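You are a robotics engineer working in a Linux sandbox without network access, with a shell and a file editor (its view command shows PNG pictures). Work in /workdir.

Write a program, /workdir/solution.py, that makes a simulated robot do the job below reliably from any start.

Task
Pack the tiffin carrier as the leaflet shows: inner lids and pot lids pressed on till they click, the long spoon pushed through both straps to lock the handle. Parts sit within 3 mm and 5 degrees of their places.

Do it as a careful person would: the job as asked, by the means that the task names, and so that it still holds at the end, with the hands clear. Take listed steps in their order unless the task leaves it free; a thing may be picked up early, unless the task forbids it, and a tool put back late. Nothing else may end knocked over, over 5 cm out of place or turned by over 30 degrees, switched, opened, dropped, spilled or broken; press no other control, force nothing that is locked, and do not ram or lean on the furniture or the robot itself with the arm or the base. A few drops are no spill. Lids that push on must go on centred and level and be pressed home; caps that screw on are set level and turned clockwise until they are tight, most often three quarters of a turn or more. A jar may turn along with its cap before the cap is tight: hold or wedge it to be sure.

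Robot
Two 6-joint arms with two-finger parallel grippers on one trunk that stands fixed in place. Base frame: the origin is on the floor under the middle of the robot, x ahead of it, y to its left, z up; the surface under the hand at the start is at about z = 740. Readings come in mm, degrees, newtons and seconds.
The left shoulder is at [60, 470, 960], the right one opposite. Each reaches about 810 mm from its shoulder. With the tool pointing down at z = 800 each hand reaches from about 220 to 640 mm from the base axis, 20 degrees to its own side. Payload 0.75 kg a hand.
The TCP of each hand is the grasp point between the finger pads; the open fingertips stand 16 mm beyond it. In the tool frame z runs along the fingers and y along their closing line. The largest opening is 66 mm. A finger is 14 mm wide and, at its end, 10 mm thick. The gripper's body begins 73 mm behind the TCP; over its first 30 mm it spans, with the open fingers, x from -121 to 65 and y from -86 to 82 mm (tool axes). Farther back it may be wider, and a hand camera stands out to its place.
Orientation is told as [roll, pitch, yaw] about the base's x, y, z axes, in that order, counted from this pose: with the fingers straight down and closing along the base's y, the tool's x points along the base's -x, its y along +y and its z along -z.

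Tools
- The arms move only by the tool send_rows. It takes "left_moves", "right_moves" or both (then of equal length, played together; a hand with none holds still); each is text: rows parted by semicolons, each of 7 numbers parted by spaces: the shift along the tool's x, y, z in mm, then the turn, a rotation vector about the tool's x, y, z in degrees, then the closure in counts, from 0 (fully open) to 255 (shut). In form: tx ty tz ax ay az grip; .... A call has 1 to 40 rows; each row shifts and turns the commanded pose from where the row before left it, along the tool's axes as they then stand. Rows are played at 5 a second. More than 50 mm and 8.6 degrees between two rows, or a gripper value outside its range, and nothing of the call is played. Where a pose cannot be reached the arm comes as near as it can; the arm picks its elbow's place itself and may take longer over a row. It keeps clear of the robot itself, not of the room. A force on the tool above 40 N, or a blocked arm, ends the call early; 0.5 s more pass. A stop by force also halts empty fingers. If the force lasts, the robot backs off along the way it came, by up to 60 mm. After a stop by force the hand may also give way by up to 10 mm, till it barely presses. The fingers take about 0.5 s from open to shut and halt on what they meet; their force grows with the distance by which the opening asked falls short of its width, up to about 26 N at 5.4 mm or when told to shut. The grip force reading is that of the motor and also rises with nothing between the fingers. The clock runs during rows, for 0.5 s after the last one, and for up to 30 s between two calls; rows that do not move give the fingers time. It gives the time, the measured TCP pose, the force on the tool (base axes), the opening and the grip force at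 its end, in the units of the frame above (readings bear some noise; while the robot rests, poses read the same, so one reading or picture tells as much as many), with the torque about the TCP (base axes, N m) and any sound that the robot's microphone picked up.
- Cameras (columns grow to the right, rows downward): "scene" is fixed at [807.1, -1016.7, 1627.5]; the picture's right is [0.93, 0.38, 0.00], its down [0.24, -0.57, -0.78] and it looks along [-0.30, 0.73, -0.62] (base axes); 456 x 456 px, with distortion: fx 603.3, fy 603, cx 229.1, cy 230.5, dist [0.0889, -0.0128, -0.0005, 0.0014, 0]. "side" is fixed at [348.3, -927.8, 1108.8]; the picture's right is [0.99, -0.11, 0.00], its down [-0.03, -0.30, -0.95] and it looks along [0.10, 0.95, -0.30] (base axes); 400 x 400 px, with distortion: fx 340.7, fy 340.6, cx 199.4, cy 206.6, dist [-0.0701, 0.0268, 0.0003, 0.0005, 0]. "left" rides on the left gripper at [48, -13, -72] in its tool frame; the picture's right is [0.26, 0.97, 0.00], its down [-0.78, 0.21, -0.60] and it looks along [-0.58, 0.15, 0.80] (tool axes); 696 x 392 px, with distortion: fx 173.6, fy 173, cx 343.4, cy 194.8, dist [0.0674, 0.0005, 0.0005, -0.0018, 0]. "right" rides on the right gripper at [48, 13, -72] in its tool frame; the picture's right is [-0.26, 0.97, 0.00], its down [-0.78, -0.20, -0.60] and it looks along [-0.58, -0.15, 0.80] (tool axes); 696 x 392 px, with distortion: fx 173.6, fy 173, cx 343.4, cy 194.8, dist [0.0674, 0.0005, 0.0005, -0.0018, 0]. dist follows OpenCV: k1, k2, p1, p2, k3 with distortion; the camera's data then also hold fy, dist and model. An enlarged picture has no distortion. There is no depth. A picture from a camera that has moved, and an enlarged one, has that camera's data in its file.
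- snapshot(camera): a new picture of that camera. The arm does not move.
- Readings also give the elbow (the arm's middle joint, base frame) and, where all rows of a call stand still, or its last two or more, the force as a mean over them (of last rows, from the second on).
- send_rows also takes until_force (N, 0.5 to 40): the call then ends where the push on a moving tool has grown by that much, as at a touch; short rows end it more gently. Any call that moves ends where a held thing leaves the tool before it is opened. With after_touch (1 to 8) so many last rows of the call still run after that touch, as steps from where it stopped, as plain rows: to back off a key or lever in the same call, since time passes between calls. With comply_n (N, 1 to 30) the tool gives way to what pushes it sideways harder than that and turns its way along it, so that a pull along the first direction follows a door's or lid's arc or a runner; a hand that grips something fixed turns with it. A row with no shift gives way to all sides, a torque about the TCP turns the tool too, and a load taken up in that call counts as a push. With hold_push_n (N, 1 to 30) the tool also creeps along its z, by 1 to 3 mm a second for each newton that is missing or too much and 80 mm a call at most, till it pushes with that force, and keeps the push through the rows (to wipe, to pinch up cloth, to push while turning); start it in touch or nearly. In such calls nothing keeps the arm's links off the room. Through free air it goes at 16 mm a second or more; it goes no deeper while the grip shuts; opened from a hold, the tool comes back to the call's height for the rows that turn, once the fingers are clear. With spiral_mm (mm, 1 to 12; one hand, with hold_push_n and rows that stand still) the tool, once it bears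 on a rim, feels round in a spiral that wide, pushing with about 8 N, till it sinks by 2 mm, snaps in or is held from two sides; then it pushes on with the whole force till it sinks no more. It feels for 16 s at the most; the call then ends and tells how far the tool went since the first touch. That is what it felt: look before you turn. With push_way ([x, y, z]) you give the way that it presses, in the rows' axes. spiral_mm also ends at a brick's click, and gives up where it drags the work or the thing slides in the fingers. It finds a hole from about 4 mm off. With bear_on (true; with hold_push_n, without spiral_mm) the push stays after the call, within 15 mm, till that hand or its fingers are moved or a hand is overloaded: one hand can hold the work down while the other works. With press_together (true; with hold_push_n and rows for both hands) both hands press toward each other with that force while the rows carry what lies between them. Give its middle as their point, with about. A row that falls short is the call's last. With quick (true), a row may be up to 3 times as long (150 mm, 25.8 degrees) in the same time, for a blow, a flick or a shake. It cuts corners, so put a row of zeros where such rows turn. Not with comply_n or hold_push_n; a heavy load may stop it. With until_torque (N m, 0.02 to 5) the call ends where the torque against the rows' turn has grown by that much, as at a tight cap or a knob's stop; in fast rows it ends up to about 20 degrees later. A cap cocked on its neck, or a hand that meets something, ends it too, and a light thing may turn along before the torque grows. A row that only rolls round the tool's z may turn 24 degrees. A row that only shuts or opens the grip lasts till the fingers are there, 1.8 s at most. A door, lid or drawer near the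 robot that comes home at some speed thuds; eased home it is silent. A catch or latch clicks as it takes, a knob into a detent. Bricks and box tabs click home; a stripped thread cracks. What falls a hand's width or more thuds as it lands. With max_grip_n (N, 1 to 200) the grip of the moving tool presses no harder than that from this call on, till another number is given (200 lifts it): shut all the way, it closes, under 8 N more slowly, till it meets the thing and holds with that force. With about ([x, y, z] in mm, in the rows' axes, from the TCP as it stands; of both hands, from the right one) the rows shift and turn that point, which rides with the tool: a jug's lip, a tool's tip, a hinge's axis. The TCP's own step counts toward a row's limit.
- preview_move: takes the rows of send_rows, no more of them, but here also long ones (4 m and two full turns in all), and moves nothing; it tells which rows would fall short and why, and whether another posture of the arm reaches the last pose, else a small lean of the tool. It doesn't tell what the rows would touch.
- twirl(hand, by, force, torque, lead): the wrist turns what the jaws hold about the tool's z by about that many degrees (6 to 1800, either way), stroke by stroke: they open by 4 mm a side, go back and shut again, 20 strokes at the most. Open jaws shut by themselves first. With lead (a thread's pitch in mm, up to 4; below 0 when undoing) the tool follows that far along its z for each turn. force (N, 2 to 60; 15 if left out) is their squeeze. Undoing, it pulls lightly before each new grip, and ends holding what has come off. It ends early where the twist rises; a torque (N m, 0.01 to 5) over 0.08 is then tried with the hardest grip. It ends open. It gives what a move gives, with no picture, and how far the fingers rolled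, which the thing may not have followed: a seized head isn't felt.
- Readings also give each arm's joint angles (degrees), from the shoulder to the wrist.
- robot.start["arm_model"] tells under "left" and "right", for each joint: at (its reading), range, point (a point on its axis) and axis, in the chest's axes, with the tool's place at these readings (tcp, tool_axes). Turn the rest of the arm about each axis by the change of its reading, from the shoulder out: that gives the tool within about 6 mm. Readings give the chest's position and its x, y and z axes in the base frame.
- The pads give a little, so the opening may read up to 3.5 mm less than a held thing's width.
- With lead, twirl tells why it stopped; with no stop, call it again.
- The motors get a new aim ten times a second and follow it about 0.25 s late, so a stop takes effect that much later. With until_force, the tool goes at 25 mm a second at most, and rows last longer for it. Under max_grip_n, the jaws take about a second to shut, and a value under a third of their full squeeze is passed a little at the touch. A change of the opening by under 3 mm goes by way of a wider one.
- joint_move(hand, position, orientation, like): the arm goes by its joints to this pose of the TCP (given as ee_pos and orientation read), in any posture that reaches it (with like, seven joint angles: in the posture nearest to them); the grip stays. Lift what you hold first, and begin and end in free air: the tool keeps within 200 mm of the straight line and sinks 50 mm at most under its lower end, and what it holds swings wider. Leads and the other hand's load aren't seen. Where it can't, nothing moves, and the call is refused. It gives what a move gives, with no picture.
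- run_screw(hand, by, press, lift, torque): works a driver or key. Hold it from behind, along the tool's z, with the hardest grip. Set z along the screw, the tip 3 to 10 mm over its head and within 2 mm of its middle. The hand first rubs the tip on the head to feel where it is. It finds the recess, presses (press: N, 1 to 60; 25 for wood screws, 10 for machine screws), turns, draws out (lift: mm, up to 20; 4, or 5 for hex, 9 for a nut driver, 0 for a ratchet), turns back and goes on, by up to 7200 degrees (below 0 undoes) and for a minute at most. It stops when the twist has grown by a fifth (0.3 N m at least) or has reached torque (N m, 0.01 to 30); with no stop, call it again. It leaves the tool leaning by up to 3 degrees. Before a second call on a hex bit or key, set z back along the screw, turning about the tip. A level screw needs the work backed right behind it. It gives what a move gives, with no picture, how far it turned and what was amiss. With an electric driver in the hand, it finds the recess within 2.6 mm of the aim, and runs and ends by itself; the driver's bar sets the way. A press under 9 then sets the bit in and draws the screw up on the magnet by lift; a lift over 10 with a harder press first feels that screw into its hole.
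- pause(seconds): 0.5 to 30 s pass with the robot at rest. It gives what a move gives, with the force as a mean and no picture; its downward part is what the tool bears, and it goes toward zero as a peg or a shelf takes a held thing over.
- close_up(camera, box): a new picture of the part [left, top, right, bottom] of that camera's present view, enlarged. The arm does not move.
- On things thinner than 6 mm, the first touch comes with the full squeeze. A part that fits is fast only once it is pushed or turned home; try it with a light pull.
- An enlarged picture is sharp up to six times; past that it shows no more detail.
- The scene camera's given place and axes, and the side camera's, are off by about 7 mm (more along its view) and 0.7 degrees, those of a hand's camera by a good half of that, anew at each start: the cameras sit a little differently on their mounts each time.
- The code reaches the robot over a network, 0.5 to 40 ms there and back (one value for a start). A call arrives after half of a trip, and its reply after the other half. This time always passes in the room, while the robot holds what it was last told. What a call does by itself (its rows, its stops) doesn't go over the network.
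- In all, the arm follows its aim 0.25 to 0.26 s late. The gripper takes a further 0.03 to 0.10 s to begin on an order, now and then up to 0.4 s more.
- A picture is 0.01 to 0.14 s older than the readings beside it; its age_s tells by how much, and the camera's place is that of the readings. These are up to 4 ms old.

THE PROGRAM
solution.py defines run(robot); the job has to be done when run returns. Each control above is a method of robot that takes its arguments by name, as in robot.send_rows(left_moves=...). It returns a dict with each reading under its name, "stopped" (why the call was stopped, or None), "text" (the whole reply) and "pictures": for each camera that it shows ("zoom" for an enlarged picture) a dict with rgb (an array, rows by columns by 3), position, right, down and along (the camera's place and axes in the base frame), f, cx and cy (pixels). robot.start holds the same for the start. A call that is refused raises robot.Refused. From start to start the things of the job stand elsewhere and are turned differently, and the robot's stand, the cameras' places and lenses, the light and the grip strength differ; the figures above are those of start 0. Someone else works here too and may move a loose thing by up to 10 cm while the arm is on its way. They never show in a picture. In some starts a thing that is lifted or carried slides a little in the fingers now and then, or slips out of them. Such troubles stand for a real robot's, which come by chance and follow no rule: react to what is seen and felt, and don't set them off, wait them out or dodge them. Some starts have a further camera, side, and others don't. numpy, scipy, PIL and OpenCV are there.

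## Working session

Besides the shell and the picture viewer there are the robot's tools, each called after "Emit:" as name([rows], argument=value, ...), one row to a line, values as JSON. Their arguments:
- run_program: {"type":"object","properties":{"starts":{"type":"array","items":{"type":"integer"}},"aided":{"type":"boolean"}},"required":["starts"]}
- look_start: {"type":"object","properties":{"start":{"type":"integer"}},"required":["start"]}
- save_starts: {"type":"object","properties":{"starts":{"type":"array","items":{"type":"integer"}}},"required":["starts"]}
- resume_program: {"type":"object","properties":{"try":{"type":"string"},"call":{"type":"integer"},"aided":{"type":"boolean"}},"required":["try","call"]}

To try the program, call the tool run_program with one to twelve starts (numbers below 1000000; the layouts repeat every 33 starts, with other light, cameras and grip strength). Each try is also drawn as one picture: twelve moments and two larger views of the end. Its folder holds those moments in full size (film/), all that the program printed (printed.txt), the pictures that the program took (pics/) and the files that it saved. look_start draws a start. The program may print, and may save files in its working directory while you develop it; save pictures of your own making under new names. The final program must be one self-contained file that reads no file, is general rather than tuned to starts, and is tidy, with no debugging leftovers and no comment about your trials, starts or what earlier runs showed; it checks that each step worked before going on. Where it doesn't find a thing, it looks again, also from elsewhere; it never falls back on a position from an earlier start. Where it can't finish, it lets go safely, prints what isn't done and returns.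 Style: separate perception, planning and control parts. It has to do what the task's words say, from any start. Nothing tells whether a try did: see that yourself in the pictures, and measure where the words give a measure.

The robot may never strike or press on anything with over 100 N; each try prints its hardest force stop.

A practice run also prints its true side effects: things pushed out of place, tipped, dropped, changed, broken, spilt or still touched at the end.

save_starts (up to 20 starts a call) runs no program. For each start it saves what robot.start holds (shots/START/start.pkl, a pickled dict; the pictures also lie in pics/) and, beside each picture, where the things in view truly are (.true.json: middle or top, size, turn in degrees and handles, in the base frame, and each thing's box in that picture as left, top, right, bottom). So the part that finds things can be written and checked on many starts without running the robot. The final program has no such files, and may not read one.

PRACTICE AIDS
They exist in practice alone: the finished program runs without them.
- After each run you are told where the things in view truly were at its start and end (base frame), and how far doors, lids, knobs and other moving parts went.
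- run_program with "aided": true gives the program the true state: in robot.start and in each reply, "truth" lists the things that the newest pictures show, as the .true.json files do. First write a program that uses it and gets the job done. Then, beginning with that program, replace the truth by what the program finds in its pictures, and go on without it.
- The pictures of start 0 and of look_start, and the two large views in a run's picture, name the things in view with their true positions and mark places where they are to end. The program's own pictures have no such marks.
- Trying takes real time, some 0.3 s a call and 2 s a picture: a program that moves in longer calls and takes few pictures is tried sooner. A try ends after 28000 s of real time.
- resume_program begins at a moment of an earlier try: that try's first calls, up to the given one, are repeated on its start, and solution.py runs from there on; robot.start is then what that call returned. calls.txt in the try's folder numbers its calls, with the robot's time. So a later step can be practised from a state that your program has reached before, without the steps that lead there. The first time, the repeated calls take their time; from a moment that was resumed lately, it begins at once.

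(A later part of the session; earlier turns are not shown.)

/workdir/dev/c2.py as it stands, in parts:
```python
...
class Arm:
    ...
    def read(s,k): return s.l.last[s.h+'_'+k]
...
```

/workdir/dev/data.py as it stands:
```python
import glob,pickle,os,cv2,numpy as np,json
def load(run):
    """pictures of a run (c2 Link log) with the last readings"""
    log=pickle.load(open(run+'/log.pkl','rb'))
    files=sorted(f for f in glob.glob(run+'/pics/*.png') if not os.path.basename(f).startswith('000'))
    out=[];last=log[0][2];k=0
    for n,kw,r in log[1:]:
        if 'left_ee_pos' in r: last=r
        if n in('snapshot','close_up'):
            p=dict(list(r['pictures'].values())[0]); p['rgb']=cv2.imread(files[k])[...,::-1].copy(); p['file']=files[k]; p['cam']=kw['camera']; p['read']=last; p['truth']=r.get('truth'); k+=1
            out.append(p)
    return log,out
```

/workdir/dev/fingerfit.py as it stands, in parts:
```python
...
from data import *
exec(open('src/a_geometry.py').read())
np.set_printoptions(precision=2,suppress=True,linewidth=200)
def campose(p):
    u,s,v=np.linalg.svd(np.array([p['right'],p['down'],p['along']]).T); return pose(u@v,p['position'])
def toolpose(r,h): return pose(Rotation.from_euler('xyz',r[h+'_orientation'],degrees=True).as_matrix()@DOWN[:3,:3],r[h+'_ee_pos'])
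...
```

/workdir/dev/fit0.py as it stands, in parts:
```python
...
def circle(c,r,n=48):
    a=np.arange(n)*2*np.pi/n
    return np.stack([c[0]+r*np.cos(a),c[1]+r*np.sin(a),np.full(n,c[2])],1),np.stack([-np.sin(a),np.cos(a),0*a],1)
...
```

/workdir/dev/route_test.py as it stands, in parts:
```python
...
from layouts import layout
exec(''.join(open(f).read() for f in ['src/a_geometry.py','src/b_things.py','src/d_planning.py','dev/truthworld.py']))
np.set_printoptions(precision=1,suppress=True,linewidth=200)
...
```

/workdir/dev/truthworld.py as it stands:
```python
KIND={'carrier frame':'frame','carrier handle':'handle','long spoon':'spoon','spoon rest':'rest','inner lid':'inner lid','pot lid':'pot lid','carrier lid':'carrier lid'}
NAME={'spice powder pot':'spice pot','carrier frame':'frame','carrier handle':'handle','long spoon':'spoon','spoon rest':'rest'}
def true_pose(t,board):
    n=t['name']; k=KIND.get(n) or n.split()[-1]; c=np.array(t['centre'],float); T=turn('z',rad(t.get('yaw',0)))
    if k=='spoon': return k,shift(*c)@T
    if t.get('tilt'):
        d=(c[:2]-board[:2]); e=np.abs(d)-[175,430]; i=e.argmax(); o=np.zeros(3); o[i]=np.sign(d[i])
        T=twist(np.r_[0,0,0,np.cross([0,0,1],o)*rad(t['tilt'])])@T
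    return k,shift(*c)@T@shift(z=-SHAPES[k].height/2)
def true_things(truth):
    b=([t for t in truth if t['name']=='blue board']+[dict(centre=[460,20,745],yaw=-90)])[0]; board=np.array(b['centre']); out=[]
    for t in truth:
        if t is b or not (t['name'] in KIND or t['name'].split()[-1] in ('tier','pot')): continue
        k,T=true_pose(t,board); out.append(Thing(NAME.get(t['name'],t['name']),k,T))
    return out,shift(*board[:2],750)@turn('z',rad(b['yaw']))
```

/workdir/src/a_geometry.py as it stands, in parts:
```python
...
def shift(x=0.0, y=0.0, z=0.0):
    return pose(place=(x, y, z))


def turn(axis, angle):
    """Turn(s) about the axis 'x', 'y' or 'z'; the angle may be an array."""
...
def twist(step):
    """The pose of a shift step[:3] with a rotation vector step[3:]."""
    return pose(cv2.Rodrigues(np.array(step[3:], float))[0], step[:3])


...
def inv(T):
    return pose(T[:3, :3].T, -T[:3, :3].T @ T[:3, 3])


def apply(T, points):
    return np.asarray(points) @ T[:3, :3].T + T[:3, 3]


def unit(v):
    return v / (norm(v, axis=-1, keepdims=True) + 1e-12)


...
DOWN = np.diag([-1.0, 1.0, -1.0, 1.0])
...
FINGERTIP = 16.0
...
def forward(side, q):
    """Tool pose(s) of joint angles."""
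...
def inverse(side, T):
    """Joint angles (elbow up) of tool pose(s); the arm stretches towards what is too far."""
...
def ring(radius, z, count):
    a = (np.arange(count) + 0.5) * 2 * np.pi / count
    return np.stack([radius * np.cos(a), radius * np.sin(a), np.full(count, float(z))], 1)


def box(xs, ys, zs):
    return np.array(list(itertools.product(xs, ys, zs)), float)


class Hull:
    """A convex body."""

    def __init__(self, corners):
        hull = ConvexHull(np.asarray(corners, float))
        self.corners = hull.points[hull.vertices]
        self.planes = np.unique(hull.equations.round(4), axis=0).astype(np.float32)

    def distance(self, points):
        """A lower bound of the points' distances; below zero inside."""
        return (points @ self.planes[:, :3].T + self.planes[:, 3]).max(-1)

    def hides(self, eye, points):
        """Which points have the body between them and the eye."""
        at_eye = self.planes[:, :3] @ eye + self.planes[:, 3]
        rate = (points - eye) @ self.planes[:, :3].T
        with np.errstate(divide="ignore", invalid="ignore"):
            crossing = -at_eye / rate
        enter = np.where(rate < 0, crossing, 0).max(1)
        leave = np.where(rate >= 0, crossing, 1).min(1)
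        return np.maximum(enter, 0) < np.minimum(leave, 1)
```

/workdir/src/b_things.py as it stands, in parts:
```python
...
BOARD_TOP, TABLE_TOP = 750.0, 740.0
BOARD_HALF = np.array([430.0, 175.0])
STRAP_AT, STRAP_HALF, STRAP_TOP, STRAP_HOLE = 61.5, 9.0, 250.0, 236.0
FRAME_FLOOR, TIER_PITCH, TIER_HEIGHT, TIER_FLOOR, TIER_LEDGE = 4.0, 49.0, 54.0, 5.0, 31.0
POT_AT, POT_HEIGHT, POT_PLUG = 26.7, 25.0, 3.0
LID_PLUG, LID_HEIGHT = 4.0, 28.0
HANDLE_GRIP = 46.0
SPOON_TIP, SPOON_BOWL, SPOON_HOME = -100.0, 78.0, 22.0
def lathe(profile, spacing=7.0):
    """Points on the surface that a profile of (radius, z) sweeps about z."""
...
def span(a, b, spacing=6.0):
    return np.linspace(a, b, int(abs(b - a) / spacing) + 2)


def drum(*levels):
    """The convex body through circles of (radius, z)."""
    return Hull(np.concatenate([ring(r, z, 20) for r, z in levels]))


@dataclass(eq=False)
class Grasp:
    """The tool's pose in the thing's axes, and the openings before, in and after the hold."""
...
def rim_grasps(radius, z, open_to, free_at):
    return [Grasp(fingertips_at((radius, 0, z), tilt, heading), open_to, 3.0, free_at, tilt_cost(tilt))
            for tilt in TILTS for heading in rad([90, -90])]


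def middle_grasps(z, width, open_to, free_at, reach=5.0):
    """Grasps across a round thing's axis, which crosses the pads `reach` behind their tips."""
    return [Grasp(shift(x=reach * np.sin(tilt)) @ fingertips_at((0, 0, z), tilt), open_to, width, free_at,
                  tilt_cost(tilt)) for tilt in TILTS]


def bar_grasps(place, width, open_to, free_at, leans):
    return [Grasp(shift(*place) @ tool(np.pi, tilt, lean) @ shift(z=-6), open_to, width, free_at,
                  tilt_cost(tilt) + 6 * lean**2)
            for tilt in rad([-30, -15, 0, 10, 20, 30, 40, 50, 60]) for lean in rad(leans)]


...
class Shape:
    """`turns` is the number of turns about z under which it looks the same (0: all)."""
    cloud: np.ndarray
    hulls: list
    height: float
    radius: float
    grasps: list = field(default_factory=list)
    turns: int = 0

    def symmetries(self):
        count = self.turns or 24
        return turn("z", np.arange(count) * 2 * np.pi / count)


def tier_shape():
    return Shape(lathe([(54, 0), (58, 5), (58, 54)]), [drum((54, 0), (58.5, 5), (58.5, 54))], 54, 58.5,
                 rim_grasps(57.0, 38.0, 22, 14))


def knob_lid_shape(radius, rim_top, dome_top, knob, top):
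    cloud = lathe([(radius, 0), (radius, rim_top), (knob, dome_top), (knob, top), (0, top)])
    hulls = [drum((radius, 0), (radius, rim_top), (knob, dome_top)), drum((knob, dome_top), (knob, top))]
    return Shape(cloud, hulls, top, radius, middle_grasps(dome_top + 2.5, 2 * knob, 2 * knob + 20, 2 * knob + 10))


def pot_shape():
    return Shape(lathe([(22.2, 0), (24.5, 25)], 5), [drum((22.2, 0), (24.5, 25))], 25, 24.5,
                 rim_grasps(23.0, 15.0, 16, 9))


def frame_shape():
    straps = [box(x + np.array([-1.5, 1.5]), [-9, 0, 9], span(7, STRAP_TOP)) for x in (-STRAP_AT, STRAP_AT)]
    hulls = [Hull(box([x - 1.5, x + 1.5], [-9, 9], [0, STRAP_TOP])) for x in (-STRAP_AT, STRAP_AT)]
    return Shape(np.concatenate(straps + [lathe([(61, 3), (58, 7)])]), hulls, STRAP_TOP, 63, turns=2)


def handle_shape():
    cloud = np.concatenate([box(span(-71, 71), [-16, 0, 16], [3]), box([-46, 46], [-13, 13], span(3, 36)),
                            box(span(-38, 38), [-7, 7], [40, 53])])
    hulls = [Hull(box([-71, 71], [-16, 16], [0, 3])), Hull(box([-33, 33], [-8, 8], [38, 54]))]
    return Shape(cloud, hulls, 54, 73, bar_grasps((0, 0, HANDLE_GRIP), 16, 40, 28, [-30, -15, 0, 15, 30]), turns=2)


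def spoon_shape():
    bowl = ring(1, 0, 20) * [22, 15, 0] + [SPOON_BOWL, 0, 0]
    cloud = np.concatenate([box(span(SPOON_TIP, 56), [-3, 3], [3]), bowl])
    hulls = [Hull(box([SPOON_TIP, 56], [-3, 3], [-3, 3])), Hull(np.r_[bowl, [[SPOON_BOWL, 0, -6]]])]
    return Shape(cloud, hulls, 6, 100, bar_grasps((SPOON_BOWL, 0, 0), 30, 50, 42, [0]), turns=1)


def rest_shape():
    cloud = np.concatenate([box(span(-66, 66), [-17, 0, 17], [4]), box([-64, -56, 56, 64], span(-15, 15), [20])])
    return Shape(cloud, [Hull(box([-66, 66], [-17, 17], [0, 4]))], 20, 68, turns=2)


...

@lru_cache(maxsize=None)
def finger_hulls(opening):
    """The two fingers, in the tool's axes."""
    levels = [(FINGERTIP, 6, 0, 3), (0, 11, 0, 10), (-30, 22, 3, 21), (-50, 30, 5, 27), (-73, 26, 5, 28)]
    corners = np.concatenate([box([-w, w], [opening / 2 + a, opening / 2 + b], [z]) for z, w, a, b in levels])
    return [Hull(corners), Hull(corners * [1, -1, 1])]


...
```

View /tmp/m.png

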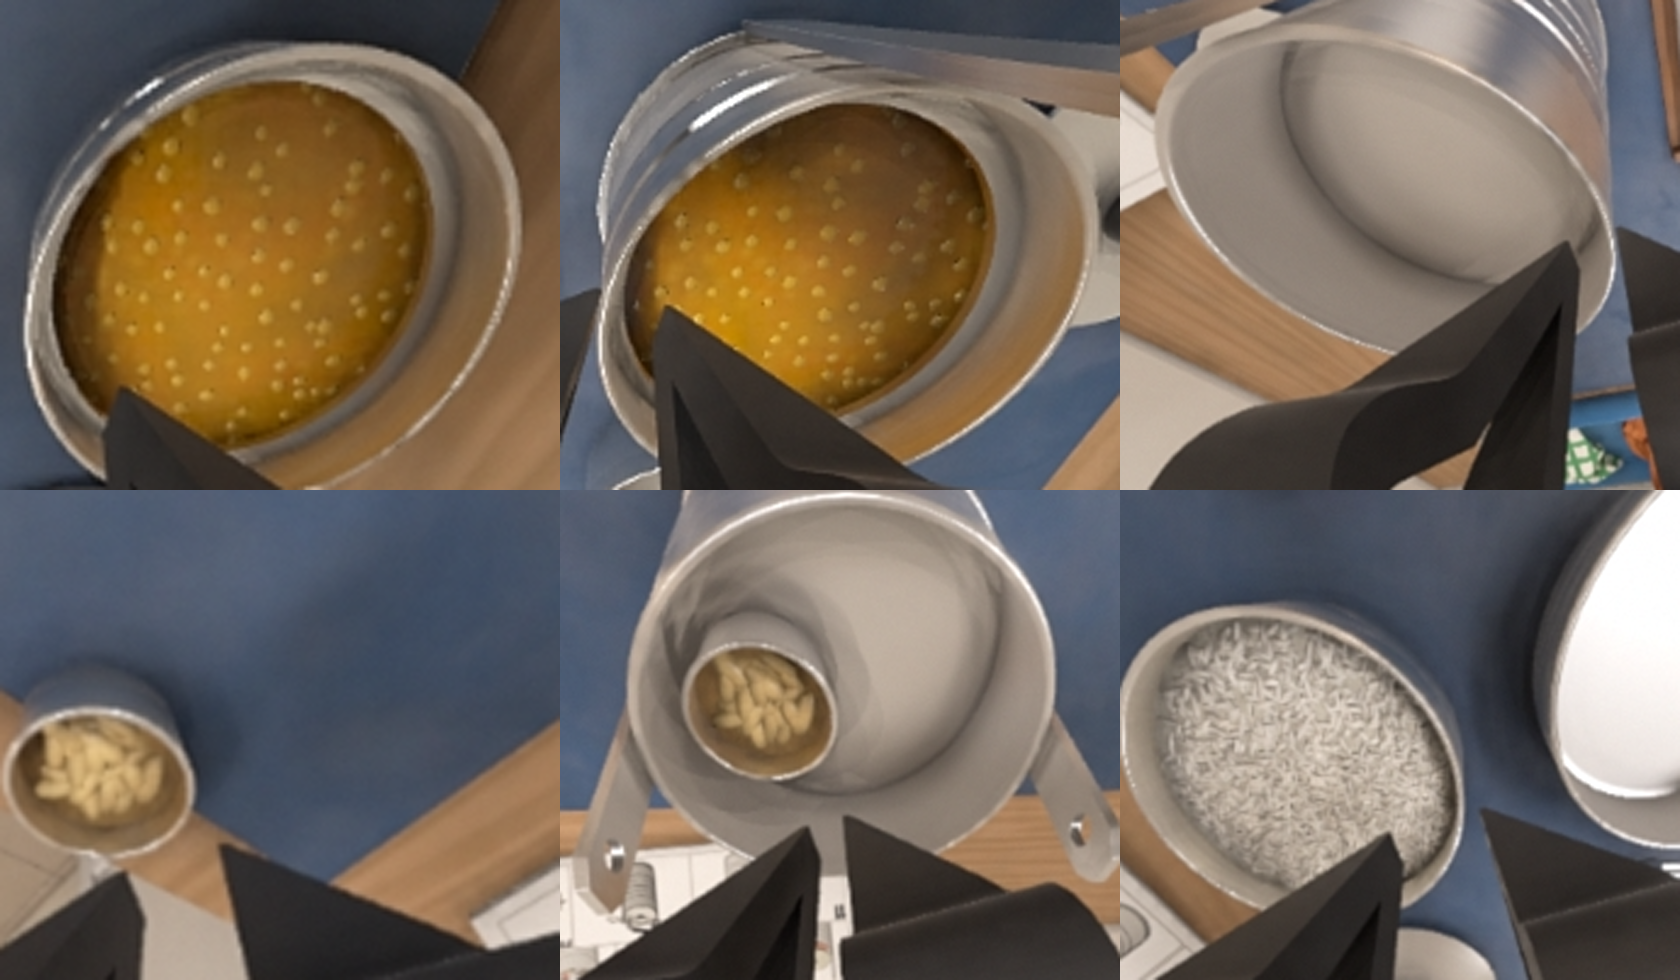

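```bash
cd /workdir && python - <<'E'
s=open('src/a_geometry.py').read()
i=s.index('class Hull:')
s=s[:i]+'''class Hull:
    """A convex body; a hollow one can be looked into from above."""

    def __init__(self, corners, hollow=False):
        hull = ConvexHull(np.asarray(corners, float))
        self.corners = hull.points[hull.vertices]
        self.planes = np.unique(hull.equations.round(4), axis=0).astype(np.float32)
        self.hollow = hollow

    def distance(self, points):
        """A lower bound of the points' distances; below zero inside."""
        return (points @ self.planes[:, :3].T + self.planes[:, 3]).max(-1)

    def hides(self, eye, points, swell=0.0):
        """Which points have the body, swollen by so many mm, between them and the eye."""
        at_eye = self.planes[:, :3] @ eye + self.planes[:, 3] - swell
        rate = (points - eye) @ self.planes[:, :3].T + 1e-9
        entries = np.where(rate < 0, -at_eye / rate, 0)
        leave = np.where(rate > 0, -at_eye / rate, 1).min(1)
        crossed = np.maximum(entries.max(1), 0) < np.minimum(leave, 1)
        if self.hollow:
            crossed &= (self.planes[entries.argmax(1), 2] < 0.99) | (leave < 1)
        return crossed
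'''
open('src/a_geometry.py','w').write(s)

s=open('src/b_things.py').read()
s=s.replace('''def drum(*levels):
    """The convex body through circles of (radius, z)."""
    return Hull(np.concatenate([ring(r, z, 20) for r, z in levels]))
''','''def rings(*levels, count=20):
    """Points on circles of (radius, z)."""
    return np.concatenate([ring(r, z, count) for r, z in levels])


def rod(*levels):
    """Points on circles of (radius, x) about the x axis."""
    return rings(*levels, count=16)[:, [2, 0, 1]]


# An edge is a row of 10: a point, the normals of the two faces that meet there, and how it looks.
ANY, BEAD, DARK, GREEN, BLUE = range(5)


def outline(corners, look=ANY, spacing=3.5):
    """The edges of a convex body; those that make its silhouette are chosen when it is seen."""
    hull, rows = ConvexHull(corners), []
    normals = hull.equations[:, :3]
    for face, k in itertools.product(range(len(normals)), range(3)):
        other = hull.neighbors[face, k]
        if other > face and normals[face] @ normals[other] < 0.9999:
            a, b = hull.points[np.delete(hull.simplices[face], k)]
            count = max(1, round(norm(b - a) / spacing))
            rows += [np.r_[a + (i + 0.5) / count * (b - a), normals[face], normals[other], look] for i in range(count)]
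    return np.array(rows)


def bead(radius, z, count):
    """A rolled rim, which shows as a bright line from every side."""
    up, out = np.array([0, 0, 1]), ring(0.01, 0, count)
    return np.c_[ring(radius, z, count), out + up, out - up, np.full(count, BEAD)]
''')
s=s.replace('''    hulls: list
    height: float''','''    hulls: list
    edges: np.ndarray
    height: float''')
i=s.index('def tier_shape'); j=s.index('@dataclass(eq=False)\nclass Thing')
s=s[:i]+'''def tier_shape():
    return Shape(lathe([(54, 0), (58, 5), (58, 54)]), [Hull(rings((54, 0), (58.5, 5), (58.5, 54)), hollow=True)],
                 bead(57.5, 53, 96), TIER_HEIGHT, 58.5, rim_grasps(57.0, 40.0, 22, 14))


def pot_shape():
    return Shape(lathe([(22.2, 0), (24.5, 25)], 5), [Hull(rings((22.2, 0), (24.5, 25)), hollow=True)],
                 bead(23.5, 24.2, 64), POT_HEIGHT, 24.5, rim_grasps(23.0, 15.0, 16, 9))


def lid_shape(radius, rim, dome_top, knob, top, look, knob_look=None):
    """A lid whose rim spans the heights `rim`, with a knob on its dome."""
    cloud = lathe([(radius, 0), (radius, rim[1]), (knob, dome_top), (knob, top), (0, top)])
    hulls = [Hull(rings((radius, rim[0]), (radius, rim[1]), (knob, dome_top))), Hull(rings((knob, dome_top), (knob, top)))]
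    edges = outline(rings((radius, rim[0]), (radius, rim[1]), count=64), look, 6)
    if knob_look is not None:
        edges = np.r_[edges, outline(rings((knob, dome_top), (knob, top), count=32), knob_look)]
    return Shape(cloud, hulls, edges, top, radius, middle_grasps(dome_top + 2.5, 2 * knob, 2 * knob + 20, 2 * knob + 10))


def frame_shape():
    sides = [x + np.array([-1.5, 1.5]) for x in (-STRAP_AT, STRAP_AT)]
    straps = [np.r_[box(xs, [-9, 9], [0, STRAP_TOP - 5.5]), box(xs, [-5, 5], [STRAP_TOP])] for xs in sides]
    cloud = np.concatenate([box(xs, [-9, 0, 9], span(7, STRAP_TOP)) for xs in sides] + [lathe([(61, 3), (58, 7)])])
    edges = np.concatenate([outline(strap, spacing=6) for strap in straps] + [outline(rings((61, 0), (61, 3), count=64), spacing=6)])
    return Shape(cloud, [Hull(strap) for strap in straps], edges, STRAP_TOP, 63, turns=2)


def handle_shape():
    plate, grip = box([-71, 71], [-16, 16], [0, 3]), rod((8, -33), (8, 33)) + [0, 0, HANDLE_GRIP]
    cloud = np.concatenate([box(span(-71, 71), [-16, 0, 16], [3]), box([-46, 46], [-13, 13], span(3, 36)),
                            box(span(-38, 38), [-7, 7], [40, 53])])
    return Shape(cloud, [Hull(plate), Hull(grip)], np.r_[outline(plate), outline(grip, DARK, 2.5)], 54, 73,
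                 bar_grasps((0, 0, HANDLE_GRIP), 16, 40, 28, [-30, -15, 0, 15, 30]), turns=2)


def spoon_shape():
    shaft = rod((1, SPOON_TIP), (3, SPOON_TIP + 7), (3, 56))
    bowl = np.r_[ring(1, 0, 32) * [22, 15, 0] + [SPOON_BOWL, 0, 0], [[SPOON_BOWL, 0, -6]]]
    cloud = np.concatenate([box(span(SPOON_TIP, 56), [-3, 3], [3]), bowl])
    return Shape(cloud, [Hull(shaft), Hull(bowl)], np.r_[outline(shaft), outline(bowl)], 6, 100,
                 bar_grasps((SPOON_BOWL, 0, 0), 30, 50, 42, [0]), turns=1)


def rest_shape():
    base = box([-66, 66], [-17, 17], [0, 4])
    cloud = np.concatenate([box(span(-66, 66), [-17, 0, 17], [4]), box([-64, -56, 56, 64], span(-15, 15), [20])])
    return Shape(cloud, [Hull(base)], outline(base), 20, 68, turns=2)


def board_shape():
    slab = box(*(np.outer(BOARD_HALF, [-1, 1])), [TABLE_TOP - BOARD_TOP, 0])
    return Shape(slab, [], outline(slab, BLUE, 12), 0, 0, turns=2)


SHAPES = {
    "frame": frame_shape(), "tier": tier_shape(), "pot": pot_shape(), "handle": handle_shape(),
    "inner lid": lid_shape(53.5, (0, 2), 2, 8, 17, ANY), "pot lid": lid_shape(24.5, (3, 6), 6, 7, 20, GREEN),
    "carrier lid": lid_shape(58, (4, 6.5), 13.5, 14, LID_HEIGHT, ANY, DARK),
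    "spoon": spoon_shape(), "rest": rest_shape(), "board": board_shape(),
}


'''+s[j:]
s=s.replace('''@lru_cache(maxsize=None)
def body_hulls''','''FINGER_RIDGE = np.array([5.3, 0.22, 0.0, 0.41])


def finger_edges(opening):
    """The straight outer edge of each fingertip that faces the hand's camera."""
    back = span(2, 26, 1.5)
    x0, dx, y0, dy = FINGER_RIDGE
    along = unit(np.array([dx, dy, -1]))
    across = unit(np.cross(along, [0, 1, 0]))
    outward = np.cross(across, along)
    points = np.c_[x0 + dx * back, opening / 2 + y0 + dy * back, FINGERTIP - back]
    one = np.c_[points, np.tile(np.r_[0.01 * outward + across, 0.01 * outward - across, ANY], (len(back), 1))]
    return np.r_[one, one * [1, -1, 1, 1, -1, 1, 1, -1, 1, 1]]


@lru_cache(maxsize=None)
def body_hulls''')
open('src/b_things.py','w').write(s)
E
cat > src/c_perception.py <<'E'


# ======================================================================================
# Perception: models' edges fitted to the hand cameras' pictures
# ======================================================================================

def camera_pose(picture):
    u, _, v = np.linalg.svd(np.transpose([picture["right"], picture["down"], picture["along"]]))
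    return pose(u @ v, picture["position"])


class Unknown:
    """Some numbers to be fitted: their present values and how far off zero they may be."""

    def __init__(self, spread):
        self.spread = np.array(spread, float)
        self.error = np.zeros(len(spread))


class ArmModel(Unknown):
    """Where a hand and its camera truly are, given the motors' readings.

    The errors are those of the joints' zeros, of the arm's foot and of the camera's mount.
    """

    def __init__(self, side, told_mount):
        super().__init__(np.r_[rad([0.7, 0.7, 0.7, 3, 3, 3]), [5, 5, 5], [4, 4, 4], rad([0.5, 0.5, 0.5])])
        self.side, self.told_mount = side, told_mount

    def tool(self, q):
        return shift(*self.error[6:9]) @ forward(self.side, q + self.error[:6])

    def joints(self, T):
        return inverse(self.side, shift(*-self.error[6:9]) @ T) - self.error[:6]

    def mount(self):
        return shift(*self.error[9:12]) @ self.told_mount @ twist(np.r_[0, 0, 0, self.error[12:]])


class View:
    """An undistorted picture from a hand's camera."""

    def __init__(self, picture, model, opening):
        self.model, self.opening = model, opening
        self.q = inverse(model.side, camera_pose(picture) @ inv(model.told_mount))
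        self.f, self.middle = picture["f"], np.array([picture["cx"], picture["cy"]])
        lab = cv2.cvtColor(np.asarray(picture["rgb"], np.float32) / 255, cv2.COLOR_RGB2Lab)
        self.lab = cv2.GaussianBlur(lab, (0, 0), 0.6)
        self.size = np.array(lab.shape[1::-1])

    def tool(self):
        return self.model.tool(self.q)

    def camera(self):
        return self.tool() @ self.model.mount()

    def pixels(self, points):
        """Pixels of points given in the camera's axes."""
        return points[..., :2] / np.maximum(points[..., 2:], 1) * self.f + self.middle

    def colours(self, pixels):
        return cv2.remap(self.lab, pixels.astype(np.float32), None, cv2.INTER_LINEAR, borderMode=cv2.BORDER_REPLICATE)

    def shows(self, points, bodies=(), past_fingers=True):
        """Which points (camera's axes) are in the picture and behind none of the (shape, pose) bodies."""
        pixels = self.pixels(points)
        shown = (points[:, 2] > 15) & ((pixels > 3) & (pixels < self.size - 4)).all(1)
        nearer = points - 6 * unit(points)
        blockers = [(shape.hulls, inv(T), nearer, -0.8) for shape, T in bodies]
        if past_fingers:
            blockers.append((finger_hulls(round(self.opening)), self.model.mount(), points, 1.0))
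        for hulls, from_camera, ends, swell in blockers:
            for hull in hulls:
                shown[shown] = ~hull.hides(from_camera[:3, 3], apply(from_camera, ends[shown]), swell)
        return shown


class Target(Unknown):
    """A rigid group of (shape, pose) parts. A held one has its pose in the tool's axes."""

    def __init__(self, parts, start, spread, held=False, pivot=(0, 0, 0)):
        super().__init__(np.r_[spread[:3], rad(spread[3:])])
        self.parts, self.start, self.held, self.pivot = parts, start, held, shift(*pivot)
        self.seen = self.agreement = 0.0

    def pose(self):
        return self.start @ self.pivot @ twist(self.error) @ inv(self.pivot)

    def in_camera(self, view):
        return inv(view.model.mount() if self.held else view.camera()) @ self.pose()

    def bodies(self, view):
        T = self.in_camera(view)
        return [(shape, T @ part) for shape, part in self.parts]

    def edges(self, view, bodies):
        """The edges that show: their points, tangents and outward ways in the camera's axes, and looks."""
        rows = []
        for shape, T in self.bodies(view):
            rows.append(silhouette(shape.edges, T))
        rows = np.concatenate(rows)
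        return rows[view.shows(rows[:, :3], bodies)]


class Fingers(Target):
    """The fingertips, whose place in the picture tells how the camera sits on the hand."""

    def __init__(self):
        super().__init__([], np.eye(4), np.zeros(6), held=True)

    def edges(self, view, bodies):
        return silhouette(finger_edges(view.opening), self.in_camera(view))


def silhouette(edges, T):
    """Of a shape's edges, those that part a face seen from a face turned away, as the camera has them."""
    eye = inv(T)[:3, 3] - edges[:, :3]
    edges = edges[(edges[:, 3:6] * eye).sum(1) * (edges[:, 6:9] * eye).sum(1) < 0]
    one, other = edges[:, 3:6] @ T[:3, :3].T, edges[:, 6:9] @ T[:3, :3].T
    return np.c_[apply(T, edges[:, :3]), unit(np.cross(one, other)), unit(one + other), edges[:, 9]]


FINEST_MM, FINEST_PIXELS = 0.3, 0.5
OUTWARD_CHANGE = {DARK: [1, 0, 0], GREEN: [0, 1, 0], BLUE: [0, 0, 1]}


def edge_strengths(profiles, looks):
    """How much each place on the colour profiles looks like the edge that is sought there."""
    change = profiles[:, 8:-4] - profiles[:, 4:-8]
    strength = norm(change, axis=2)
    for look, way in OUTWARD_CHANGE.items():
        strength[looks == look] = change[looks == look] @ way
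    light = cv2.blur(profiles[..., 0], (3, 1))
    sides = light[:, :-12], light[:, 12:]
    bright = light[:, 6:-6] - 0.7 * np.maximum(*sides) - 0.3 * np.minimum(*sides)
    strength[looks == BEAD] = 1.5 * bright[looks == BEAD]
    return strength


class Match:
    """Where a target's edges may truly lie in a view, and how the unknowns would move them.

    Distances count in steps across the edge, each the finest that the picture and the models allow.
    """

    def __init__(self, view, target, bodies, unknowns, reach=None):
        edges = target.edges(view, bodies)
        across = np.cross(edges[:, 3:6], unit(edges[:, :3]))
        edges = edges[norm(across, axis=1) > 0.12]
        points, pixels = edges[:, :3], view.pixels(edges[:, :3])
        along = unit(view.pixels(points + 0.1 * edges[:, 3:6]) - pixels)
        normal = along[:, ::-1] * [-1, 1]
        normal *= np.sign((normal * (view.pixels(points + 0.1 * edges[:, 6:9]) - pixels)).sum(1, keepdims=True))
        gradient = np.c_[normal, -(normal * points[:, :2]).sum(1) / points[:, 2]] * view.f / points[:, 2:]
        step = np.maximum(FINEST_PIXELS, FINEST_MM * norm(gradient, axis=1))[:, None]
        self.rates = self.differentiate(view, target, unknowns, points, gradient / step)
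        self.target, self.view, self.pixels, self.count = target, view, pixels, len(points)
        if reach is None:
            spread = np.concatenate([unknown.spread for unknown in unknowns])
            reach = min(2.5 * norm(self.rates * spread, axis=1).max(initial=0) + 4, 90)
        offsets = np.arange(-int(reach) - 7, int(reach) + 8)
        self.offsets, self.strengths = np.zeros((2, self.count, 6))
        if self.count:
            lines = pixels[:, None] + offsets[:, None] * (step * normal)[:, None]
            profiles = sum(view.colours(lines + k * (step * along)[:, None]) for k in (-2.5, 0, 2.5)) / 3
            self.pick_peaks(edge_strengths(profiles, edges[:, 9]), offsets[7:-7])

    @staticmethod
    def differentiate(view, target, unknowns, points, gradient):
        back = inv(target.in_camera(view))
        columns = []
        for unknown in unknowns:
            for k, spread in enumerate(unknown.spread):
                if unknown is target or unknown is view.model:
                    unknown.error[k] += 1e-5
                    moved = apply(target.in_camera(view) @ back, points)
                    unknown.error[k] -= 1e-5
                    columns.append(((moved - points) * gradient).sum(1) / 1e-5)
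                else:
                    columns.append(np.zeros(len(points)))
        return np.transpose(columns)

    def pick_peaks(self, strength, offsets):
        before, here, after = strength[:, :-2], strength[:, 1:-1], strength[:, 2:]
        peaks = np.where((here > before) & (here >= after), np.maximum(here - 1.5, 0), 0)
        exact = offsets + 0.5 * (after - before) / np.maximum(2 * here - before - after, 1e-3)
        best = np.argsort(-peaks, axis=1)[:, :6]
        peaks = np.take_along_axis(peaks, best, 1)
        self.offsets, self.strengths = np.take_along_axis(exact, best, 1) * (peaks > 0), peaks / (peaks + 5)


def stack(matches):
    return [np.concatenate([getattr(m, name) for m in matches]) for name in ("rates", "offsets", "strengths")]


def scatter_search(rates, offsets, strengths, spread):
    """The change of the unknowns that lays most edges on peaks, by ever finer random trials."""
    random = np.random.default_rng(0)
    keep = random.permutation(len(rates))[:160]
    rates, offsets, strengths = (a[keep].astype(np.float32) for a in (rates * spread, offsets, strengths))
    stiffness = rates.T @ rates / len(rates)
    trials = 1.2 * random.normal(size=(1500, len(spread)))
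    for width in np.geomspace(max(np.sqrt(np.trace(stiffness)) / 4, 1.5), 1.2, 4):
        misses = (trials.astype(np.float32) @ rates.T)[..., None] - offsets
        score = (strengths / (1 + (misses / width)**2)).max(2).mean(1) - 0.004 * (trials**2).sum(1)
        best = trials[np.argsort(-score)[:25]]
        jitter = np.linalg.cholesky(np.linalg.inv(8 * stiffness / width**2 + 3 * np.eye(len(spread))))
        trials = np.r_[best, np.repeat(best, 16, axis=0) + random.normal(size=(400, len(spread))) @ jitter.T]
    return best[0] * spread


def pull_to_peaks(rates, offsets, strengths, spread, error, widths):
    """The change of the unknowns that draws the edges onto the peaks near them, and its covariance."""
    rates, change = rates * spread, np.zeros(len(spread))
    for width in widths:
        misses = offsets - (rates @ change)[:, None]
        pulls = strengths**2 * np.exp(-0.5 * (misses / width)**2)
        pulls /= (pulls.sum(1, keepdims=True) + 0.08) * max(width, 3.0)**2
        stiffness = rates.T @ (rates * pulls.sum(1)[:, None]) + np.eye(len(spread))
        change += np.linalg.solve(stiffness, rates.T @ (pulls * misses).sum(1) - change - error / (spread + 1e-9))
    return change * spread, np.linalg.inv(stiffness) * np.outer(spread, spread)


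def fit(views, targets, others=(), unknowns=None, widths=(3, 2, 1.5), search=True):
    """Fits the targets (or other unknowns) to the views; `others` are targets that only hide things.

    Each target is told how many edge points were `seen` and what share of them found `agreement`.
    """
    unknowns = unknowns or targets

    def match(chosen, free, reach):
        matches = []
        for view in views:
            bodies = [body for target in [*targets, *others] for body in target.bodies(view)]
            matches += [Match(view, target, bodies, free, reach) for target in chosen]
        return matches

    for target in targets if search else ():
        rates, offsets, strengths = stack(match([target], [target], None))
        if len(rates) > 8:
            target.error += scatter_search(rates, offsets, strengths, target.spread)
    for width in widths:
        matches = match(targets, unknowns, 2.5 * width + 3)
        spread, error = (np.concatenate([getattr(u, name) for u in unknowns]) for name in ("spread", "error"))
        change, covariance = pull_to_peaks(*stack(matches), spread, error, [width] * 6)
        ends = np.cumsum([len(unknown.spread) for unknown in unknowns])[:-1]
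        for unknown, part, doubt in zip(unknowns, np.split(change, ends), np.split(np.sqrt(np.diag(covariance)), ends)):
            unknown.error, unknown.doubt = unknown.error + part, doubt
    for target in targets:
        rates, offsets, strengths = stack([m for m in matches if m.target is target])
        near = np.abs(offsets - (rates @ change)[:, None]) < 2.0
        target.seen, target.agreement = len(rates), (near & (strengths > 0.25)).any(1).sum() / max(len(rates), 1)
    return matches
E
cat > dev/pv.py <<'E'
import sys,time; sys.path.insert(0,'/workdir/dev')
from data import *
exec(''.join(open('/workdir/'+f).read() for f in ['src/a_geometry.py','src/b_things.py','src/c_perception.py','src/d_planning.py','dev/truthworld.py']))
np.set_printoptions(precision=1,suppress=True,linewidth=200)
def toolpose(r,h): return pose(Rotation.from_euler('xyz',r[h+'_orientation'],degrees=True).as_matrix()@DOWN[:3,:3],r[h+'_ee_pos'])
def survey(run):
    log,pics=load(run); st=log[0][2]
    models={h:ArmModel(h,inv(toolpose(st,h))@camera_pose(st['pictures'][h])) for h in('left','right')}
    V={h:[View(p,models[h],p['read'][h+'_grip_width']) for p in pics if p['cam']==h and 'dist' not in p][:11] for h in models}
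    truth={(t['name'],tuple(t['centre'])):t for p in pics+[st] for t in p['truth'] or []}
    return models,V,list(truth.values())
def draw(view,matches=(),k=1,hulls=False):
    im=(255*cv2.cvtColor(view.lab,cv2.COLOR_Lab2BGR).clip(0,1)**.8).astype(np.uint8); im=cv2.resize(im,None,fx=k,fy=k,interpolation=cv2.INTER_CUBIC)
    for m in matches:
        if m.view is view:
            ok=((np.abs(m.offsets)<2)&(m.strengths>.25)).any(1)
            for p,o in zip(m.pixels,ok): cv2.circle(im,tuple((((p+.5)*k-.5)*16).astype(int)),12,(0,255,0) if o else (0,0,255),-1,cv2.LINE_AA,4)
    if hulls:
        for h in finger_hulls(round(view.opening)):
            c=np.concatenate([np.linspace(a,b,12) for a in h.corners for b in h.corners]); C=apply(inv(view.model.mount()),c); C=C[C[:,2]>5]
            cv2.polylines(im,[cv2.convexHull((view.pixels(C)*k).astype(np.int32))],True,(0,255,255),1)
    return im
def sheet(ims,cols,out='/tmp/m.png',scale=1):
    h=max(i.shape[0] for i in ims); w=max(i.shape[1] for i in ims); ims=[np.pad(i,((0,h-i.shape[0]),(0,w-i.shape[1]),(0,0))) for i in ims]
    while len(ims)%cols: ims.append(ims[0]*0)
    cv2.imwrite(out,cv2.resize(np.vstack([np.hstack(ims[i:i+cols]) for i in range(0,len(ims),cols)]),None,fx=scale,fy=scale,interpolation=cv2.INTER_AREA))
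E
cat > dev/cal1.py <<'E'
exec(open('/workdir/dev/pv.py').read())
FP=pickle.load(open('dev/finger.pkl','rb'))[1]; out={}
for run in sorted(glob.glob('runs/017_*')):
    models,V,truth=survey(run); b=[t for t in truth if t['name']=='blue board'][0]; t0=time.time()
    board=Target([(SHAPES['board'],np.eye(4))],shift(*b['centre'][:2],750)@turn('z',rad(b['yaw']))@shift(12,-15),[30,30,0,0,0,2])
    views=V['left'][:8]+V['right'][:8]
    for h in models: models[h].error[9:12]=FP[(run,h)][:3]
    M=fit(views,[board],unknowns=[board,*models.values()],widths=(35,20,10,5,2.5,1.5),search=False)
    print(run[9:],'%.2f'%board.agreement,board.pose()[:2,3]-b['centre'][:2],'%.1fs'%(time.time()-t0))
    for h,m in models.items(): print('   ',h[0],deg(m.error[:6]),m.error[6:9],m.error[9:12],deg(m.error[12:]),'finger-bundle',FP[(run,h)][:3]-m.error[9:12],m.doubt[9:12]); out[(run,h)]=m.error
    if run.endswith('10'): sheet([draw(v,M,hulls=True) for v in views[:3]+views[8:14]],3,scale=.8)
pickle.dump(out,open('dev/cal1.pkl','wb'))
E
python dev/cal1.py
```

```text
start0 0.77 [ 0.6 -4.3] 1.4s
    l [ 0.3 -0.7  0.5 -2.9 -1.6 -1.1] [-0.3  2.4  0.1] [ 4.1  0.2 -3.7] [0.5 0.3 0.2] finger-bundle [-3.7 -0.3 -0.5] [0.9 0.9 1. ]
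    r [-0.3 -0.   0.4 -0.5  0.3 -3.1] [-0.1 -2.6  2.6] [ 3.1  8.5 -2.5] [-0.2  0.4  0.1] finger-bundle [-3.9 -5.4  1.4] [0.8 1.  1.2]
start1 0.80 [1.2 7.3] 1.0s
    l [ 0.2 -0.3  0.5  1.9  0.4  0.8] [0.3 0.1 4.1] [-1.9 -0.5  0.5] [-0. -0.  0.] finger-bundle [-4.3  1.5 -2.7] [1.  0.9 1.1]
    r [-0.2 -0.2 -0.3  2.2 -1.6  1.8] [-0.8 -0.6 -1.2] [-6.4  4.3  3.1] [-0.7  0.  -0. ] finger-bundle [-2.4 -1.3 -0.7] [1.  1.  1.2]
start10 0.77 [-2.1 -1.4] 1.3s
    l [-0.9 -0.  -0.3  1.9 -0.4  3.4] [-4.2  0.8 -0.7] [-0.4  0.3 -4.5] [-0.2 -0.   0.1] finger-bundle [-4.6  1.8 -0.1] [0.8 0.9 1.1]
    r [-0.4 -0.1 -0.1  0.4  2.7  2. ] [ 3.8 -1.1 -0.9] [0.5 2.2 4.5] [-0.1 -0.1 -0. ] finger-bundle [-3.6 -2.6  1. ] [0.9 0.9 1.1]
start12 0.80 [ 2.  -4.1] 1.2s
    l [ 0.  -0.4 -0.1 -1.2 -0.   1.4] [ 1.5 -0.2 -0.8] [-3.7 -0.1 -0.3] [-0.  -0.3 -0.1] finger-bundle [-3.8  0.6 -0.8] [0.9 1.  1.2]
    r [ 0.5  0.2 -0.  -3.3 -0.6  3. ] [-1.9 -0.1  2.8] [ 6.1  5.8 -7.6] [-0.3 -0.4 -0.3] finger-bundle [-4.1 -4.5 -0.1] [0.9 0.9 1.1]
start16 0.83 [-2.8  0.1] 1.3s
    l [-0.1 -0.4 -0.   0.5  1.   5.2] [-1.   1.   0.2] [-2.4  1.   3. ] [ 0.1 -0.4 -0.1] finger-bundle [-3.7  0.6 -1.6] [0.8 1.  1.2]
    r [-0.2 -0.2  0.1  0.6  0.7 -1.4] [ 0.7 -1.3  1.7] [ 3.9 -2.8 -6.3] [0.1 0.1 0.1] finger-bundle [-3.8 -2.8 -0.7] [0.8 0.9 1.1]
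start19 0.71 [1.9 0.1] 1.4s
    l [ 0.6 -0.5  0.  -1.6  0.9 -1.9] [ 1.  -0.7 -2. ] [-2.   2.6 -1.2] [-0.1 -0.4 -0.4] finger-bundle [-4.  -2.  -0.5] [1.2 1.  1.2]
    r [-0.2 -0.   0.   0.8 -1.   1.3] [-1.5  0.3 -0.7] [-7.1 -1.2  1.6] [-0.4  0.   0.1] finger-bundle [-3.1  0.   2.9] [1.2 1.1 1.3]
start22 0.77 [-3.5 -1.4] 1.4s
    l [ 0.6 -0.1  0.3 -1.3  2.7  0.5] [5.1 0.  3.7] [ 3.   0.3 -0.2] [-0.  -0.2 -0.2] finger-bundle [-2.8 -0.8 -2.5] [0.9 0.9 1.1]
    r [ 1.   0.4  0.1 -3.2 -1.4 -2.4] [-5.4 -0.3  3.7] [-1.2  0.5  2.8] [-0.1 -0.5 -0.5] finger-bundle [-3.5 -2.9  0.7] [0.9 1.  1.3]
start23 0.83 [3.3 0.5] 1.2s
    l [ 0.  -0.1  0.3  0.7 -1.1  4. ] [ 0.5 -0.9  4.4] [-1.3  2.9  5. ] [ 0.1 -0.2 -0.1] finger-bundle [-4.4  1.2 -1.8] [0.9 1.  1.2]
    r [ 0.2 -0.2 -0.2 -0.5 -0.8 -1. ] [-1.   0.6 -1.5] [-2.1 -6.2  1.9] [ 0.5 -0.2 -0.1] finger-bundle [-4.1 -0.9  0.9] [0.9 1.  1.3]
start26 0.75 [0.1 3.8] 1.0s
    l [-0.7  0.1  0.3  3.5 -0.1 -2.8] [ 0.4 -1.6  2.8] [-4.8 -0.4  4.1] [0.4 0.4 0.2] finger-bundle [-4.5  0.6  0.8] [1.1 1.2 1.5]
    r [ 0.8 -0.3  0.1 -1.3 -0.9  2.4] [-0.9  1.1 -1.1] [-0.7  5.8  0.5] [ 0.  0. -0.] finger-bundle [-2.9 -2.3 -0.1] [0.8 0.9 1.1]
start27 0.81 [-3.1  8.9] 1.4s
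    l [-1.1  0.5 -0.   6.4  1.2 -0.6] [-2.7 -1.3  4.9] [-1.6 -0.8  1.1] [0.1 0.6 0.5] finger-bundle [-3.4  2.  -1. ] [0.9 1.  1.3]
    r [ 0.1  0.   0.   2.2 -0.9  0.2] [2.4 0.8 2.6] [-6.3  0.2  3.2] [ 0. -0. -0.] finger-bundle [-3.8 -3.  -0.1] [1.  1.1 1.4]
start31 0.84 [1.4 1.3] 1.3s
    l [-0.2 -0.   0.   1.3  0.5  3.3] [ 1.1 -0.5  1.1] [ 0.6  1.6 -3. ] [0.1 0.3 0.3] finger-bundle [-3.9  1.3 -0. ] [0.9 1.1 1.3]
    r [ 0.5  0.  -0.  -1.4 -1.1  0.2] [-1.6  0.2  1.4] [-1.4  2.4  0.1] [-0.3 -0.3 -0.2] finger-bundle [-3.1 -2.7 -0.2] [0.8 0.9 1.1]
start5 0.81 [-1.4 -6.1] 1.1s
    l [ 1.2 -0.3  0.1 -5.2 -0.1  0.6] [4.4 0.7 3.2] [0.4 0.6 1.4] [-0.   0.4  0.3] finger-bundle [-5.1  1.2 -1.4] [1.  0.9 1.1]
    r [ 0.3 -0.   0.1 -3.   0.4 -0.9] [-4.7 -0.9  0.8] [-1.9  3.7  7.7] [-0.3 -0.2 -0.2] finger-bundle [-3.2 -4.5  0.8] [0.9 1.  1.3]
```

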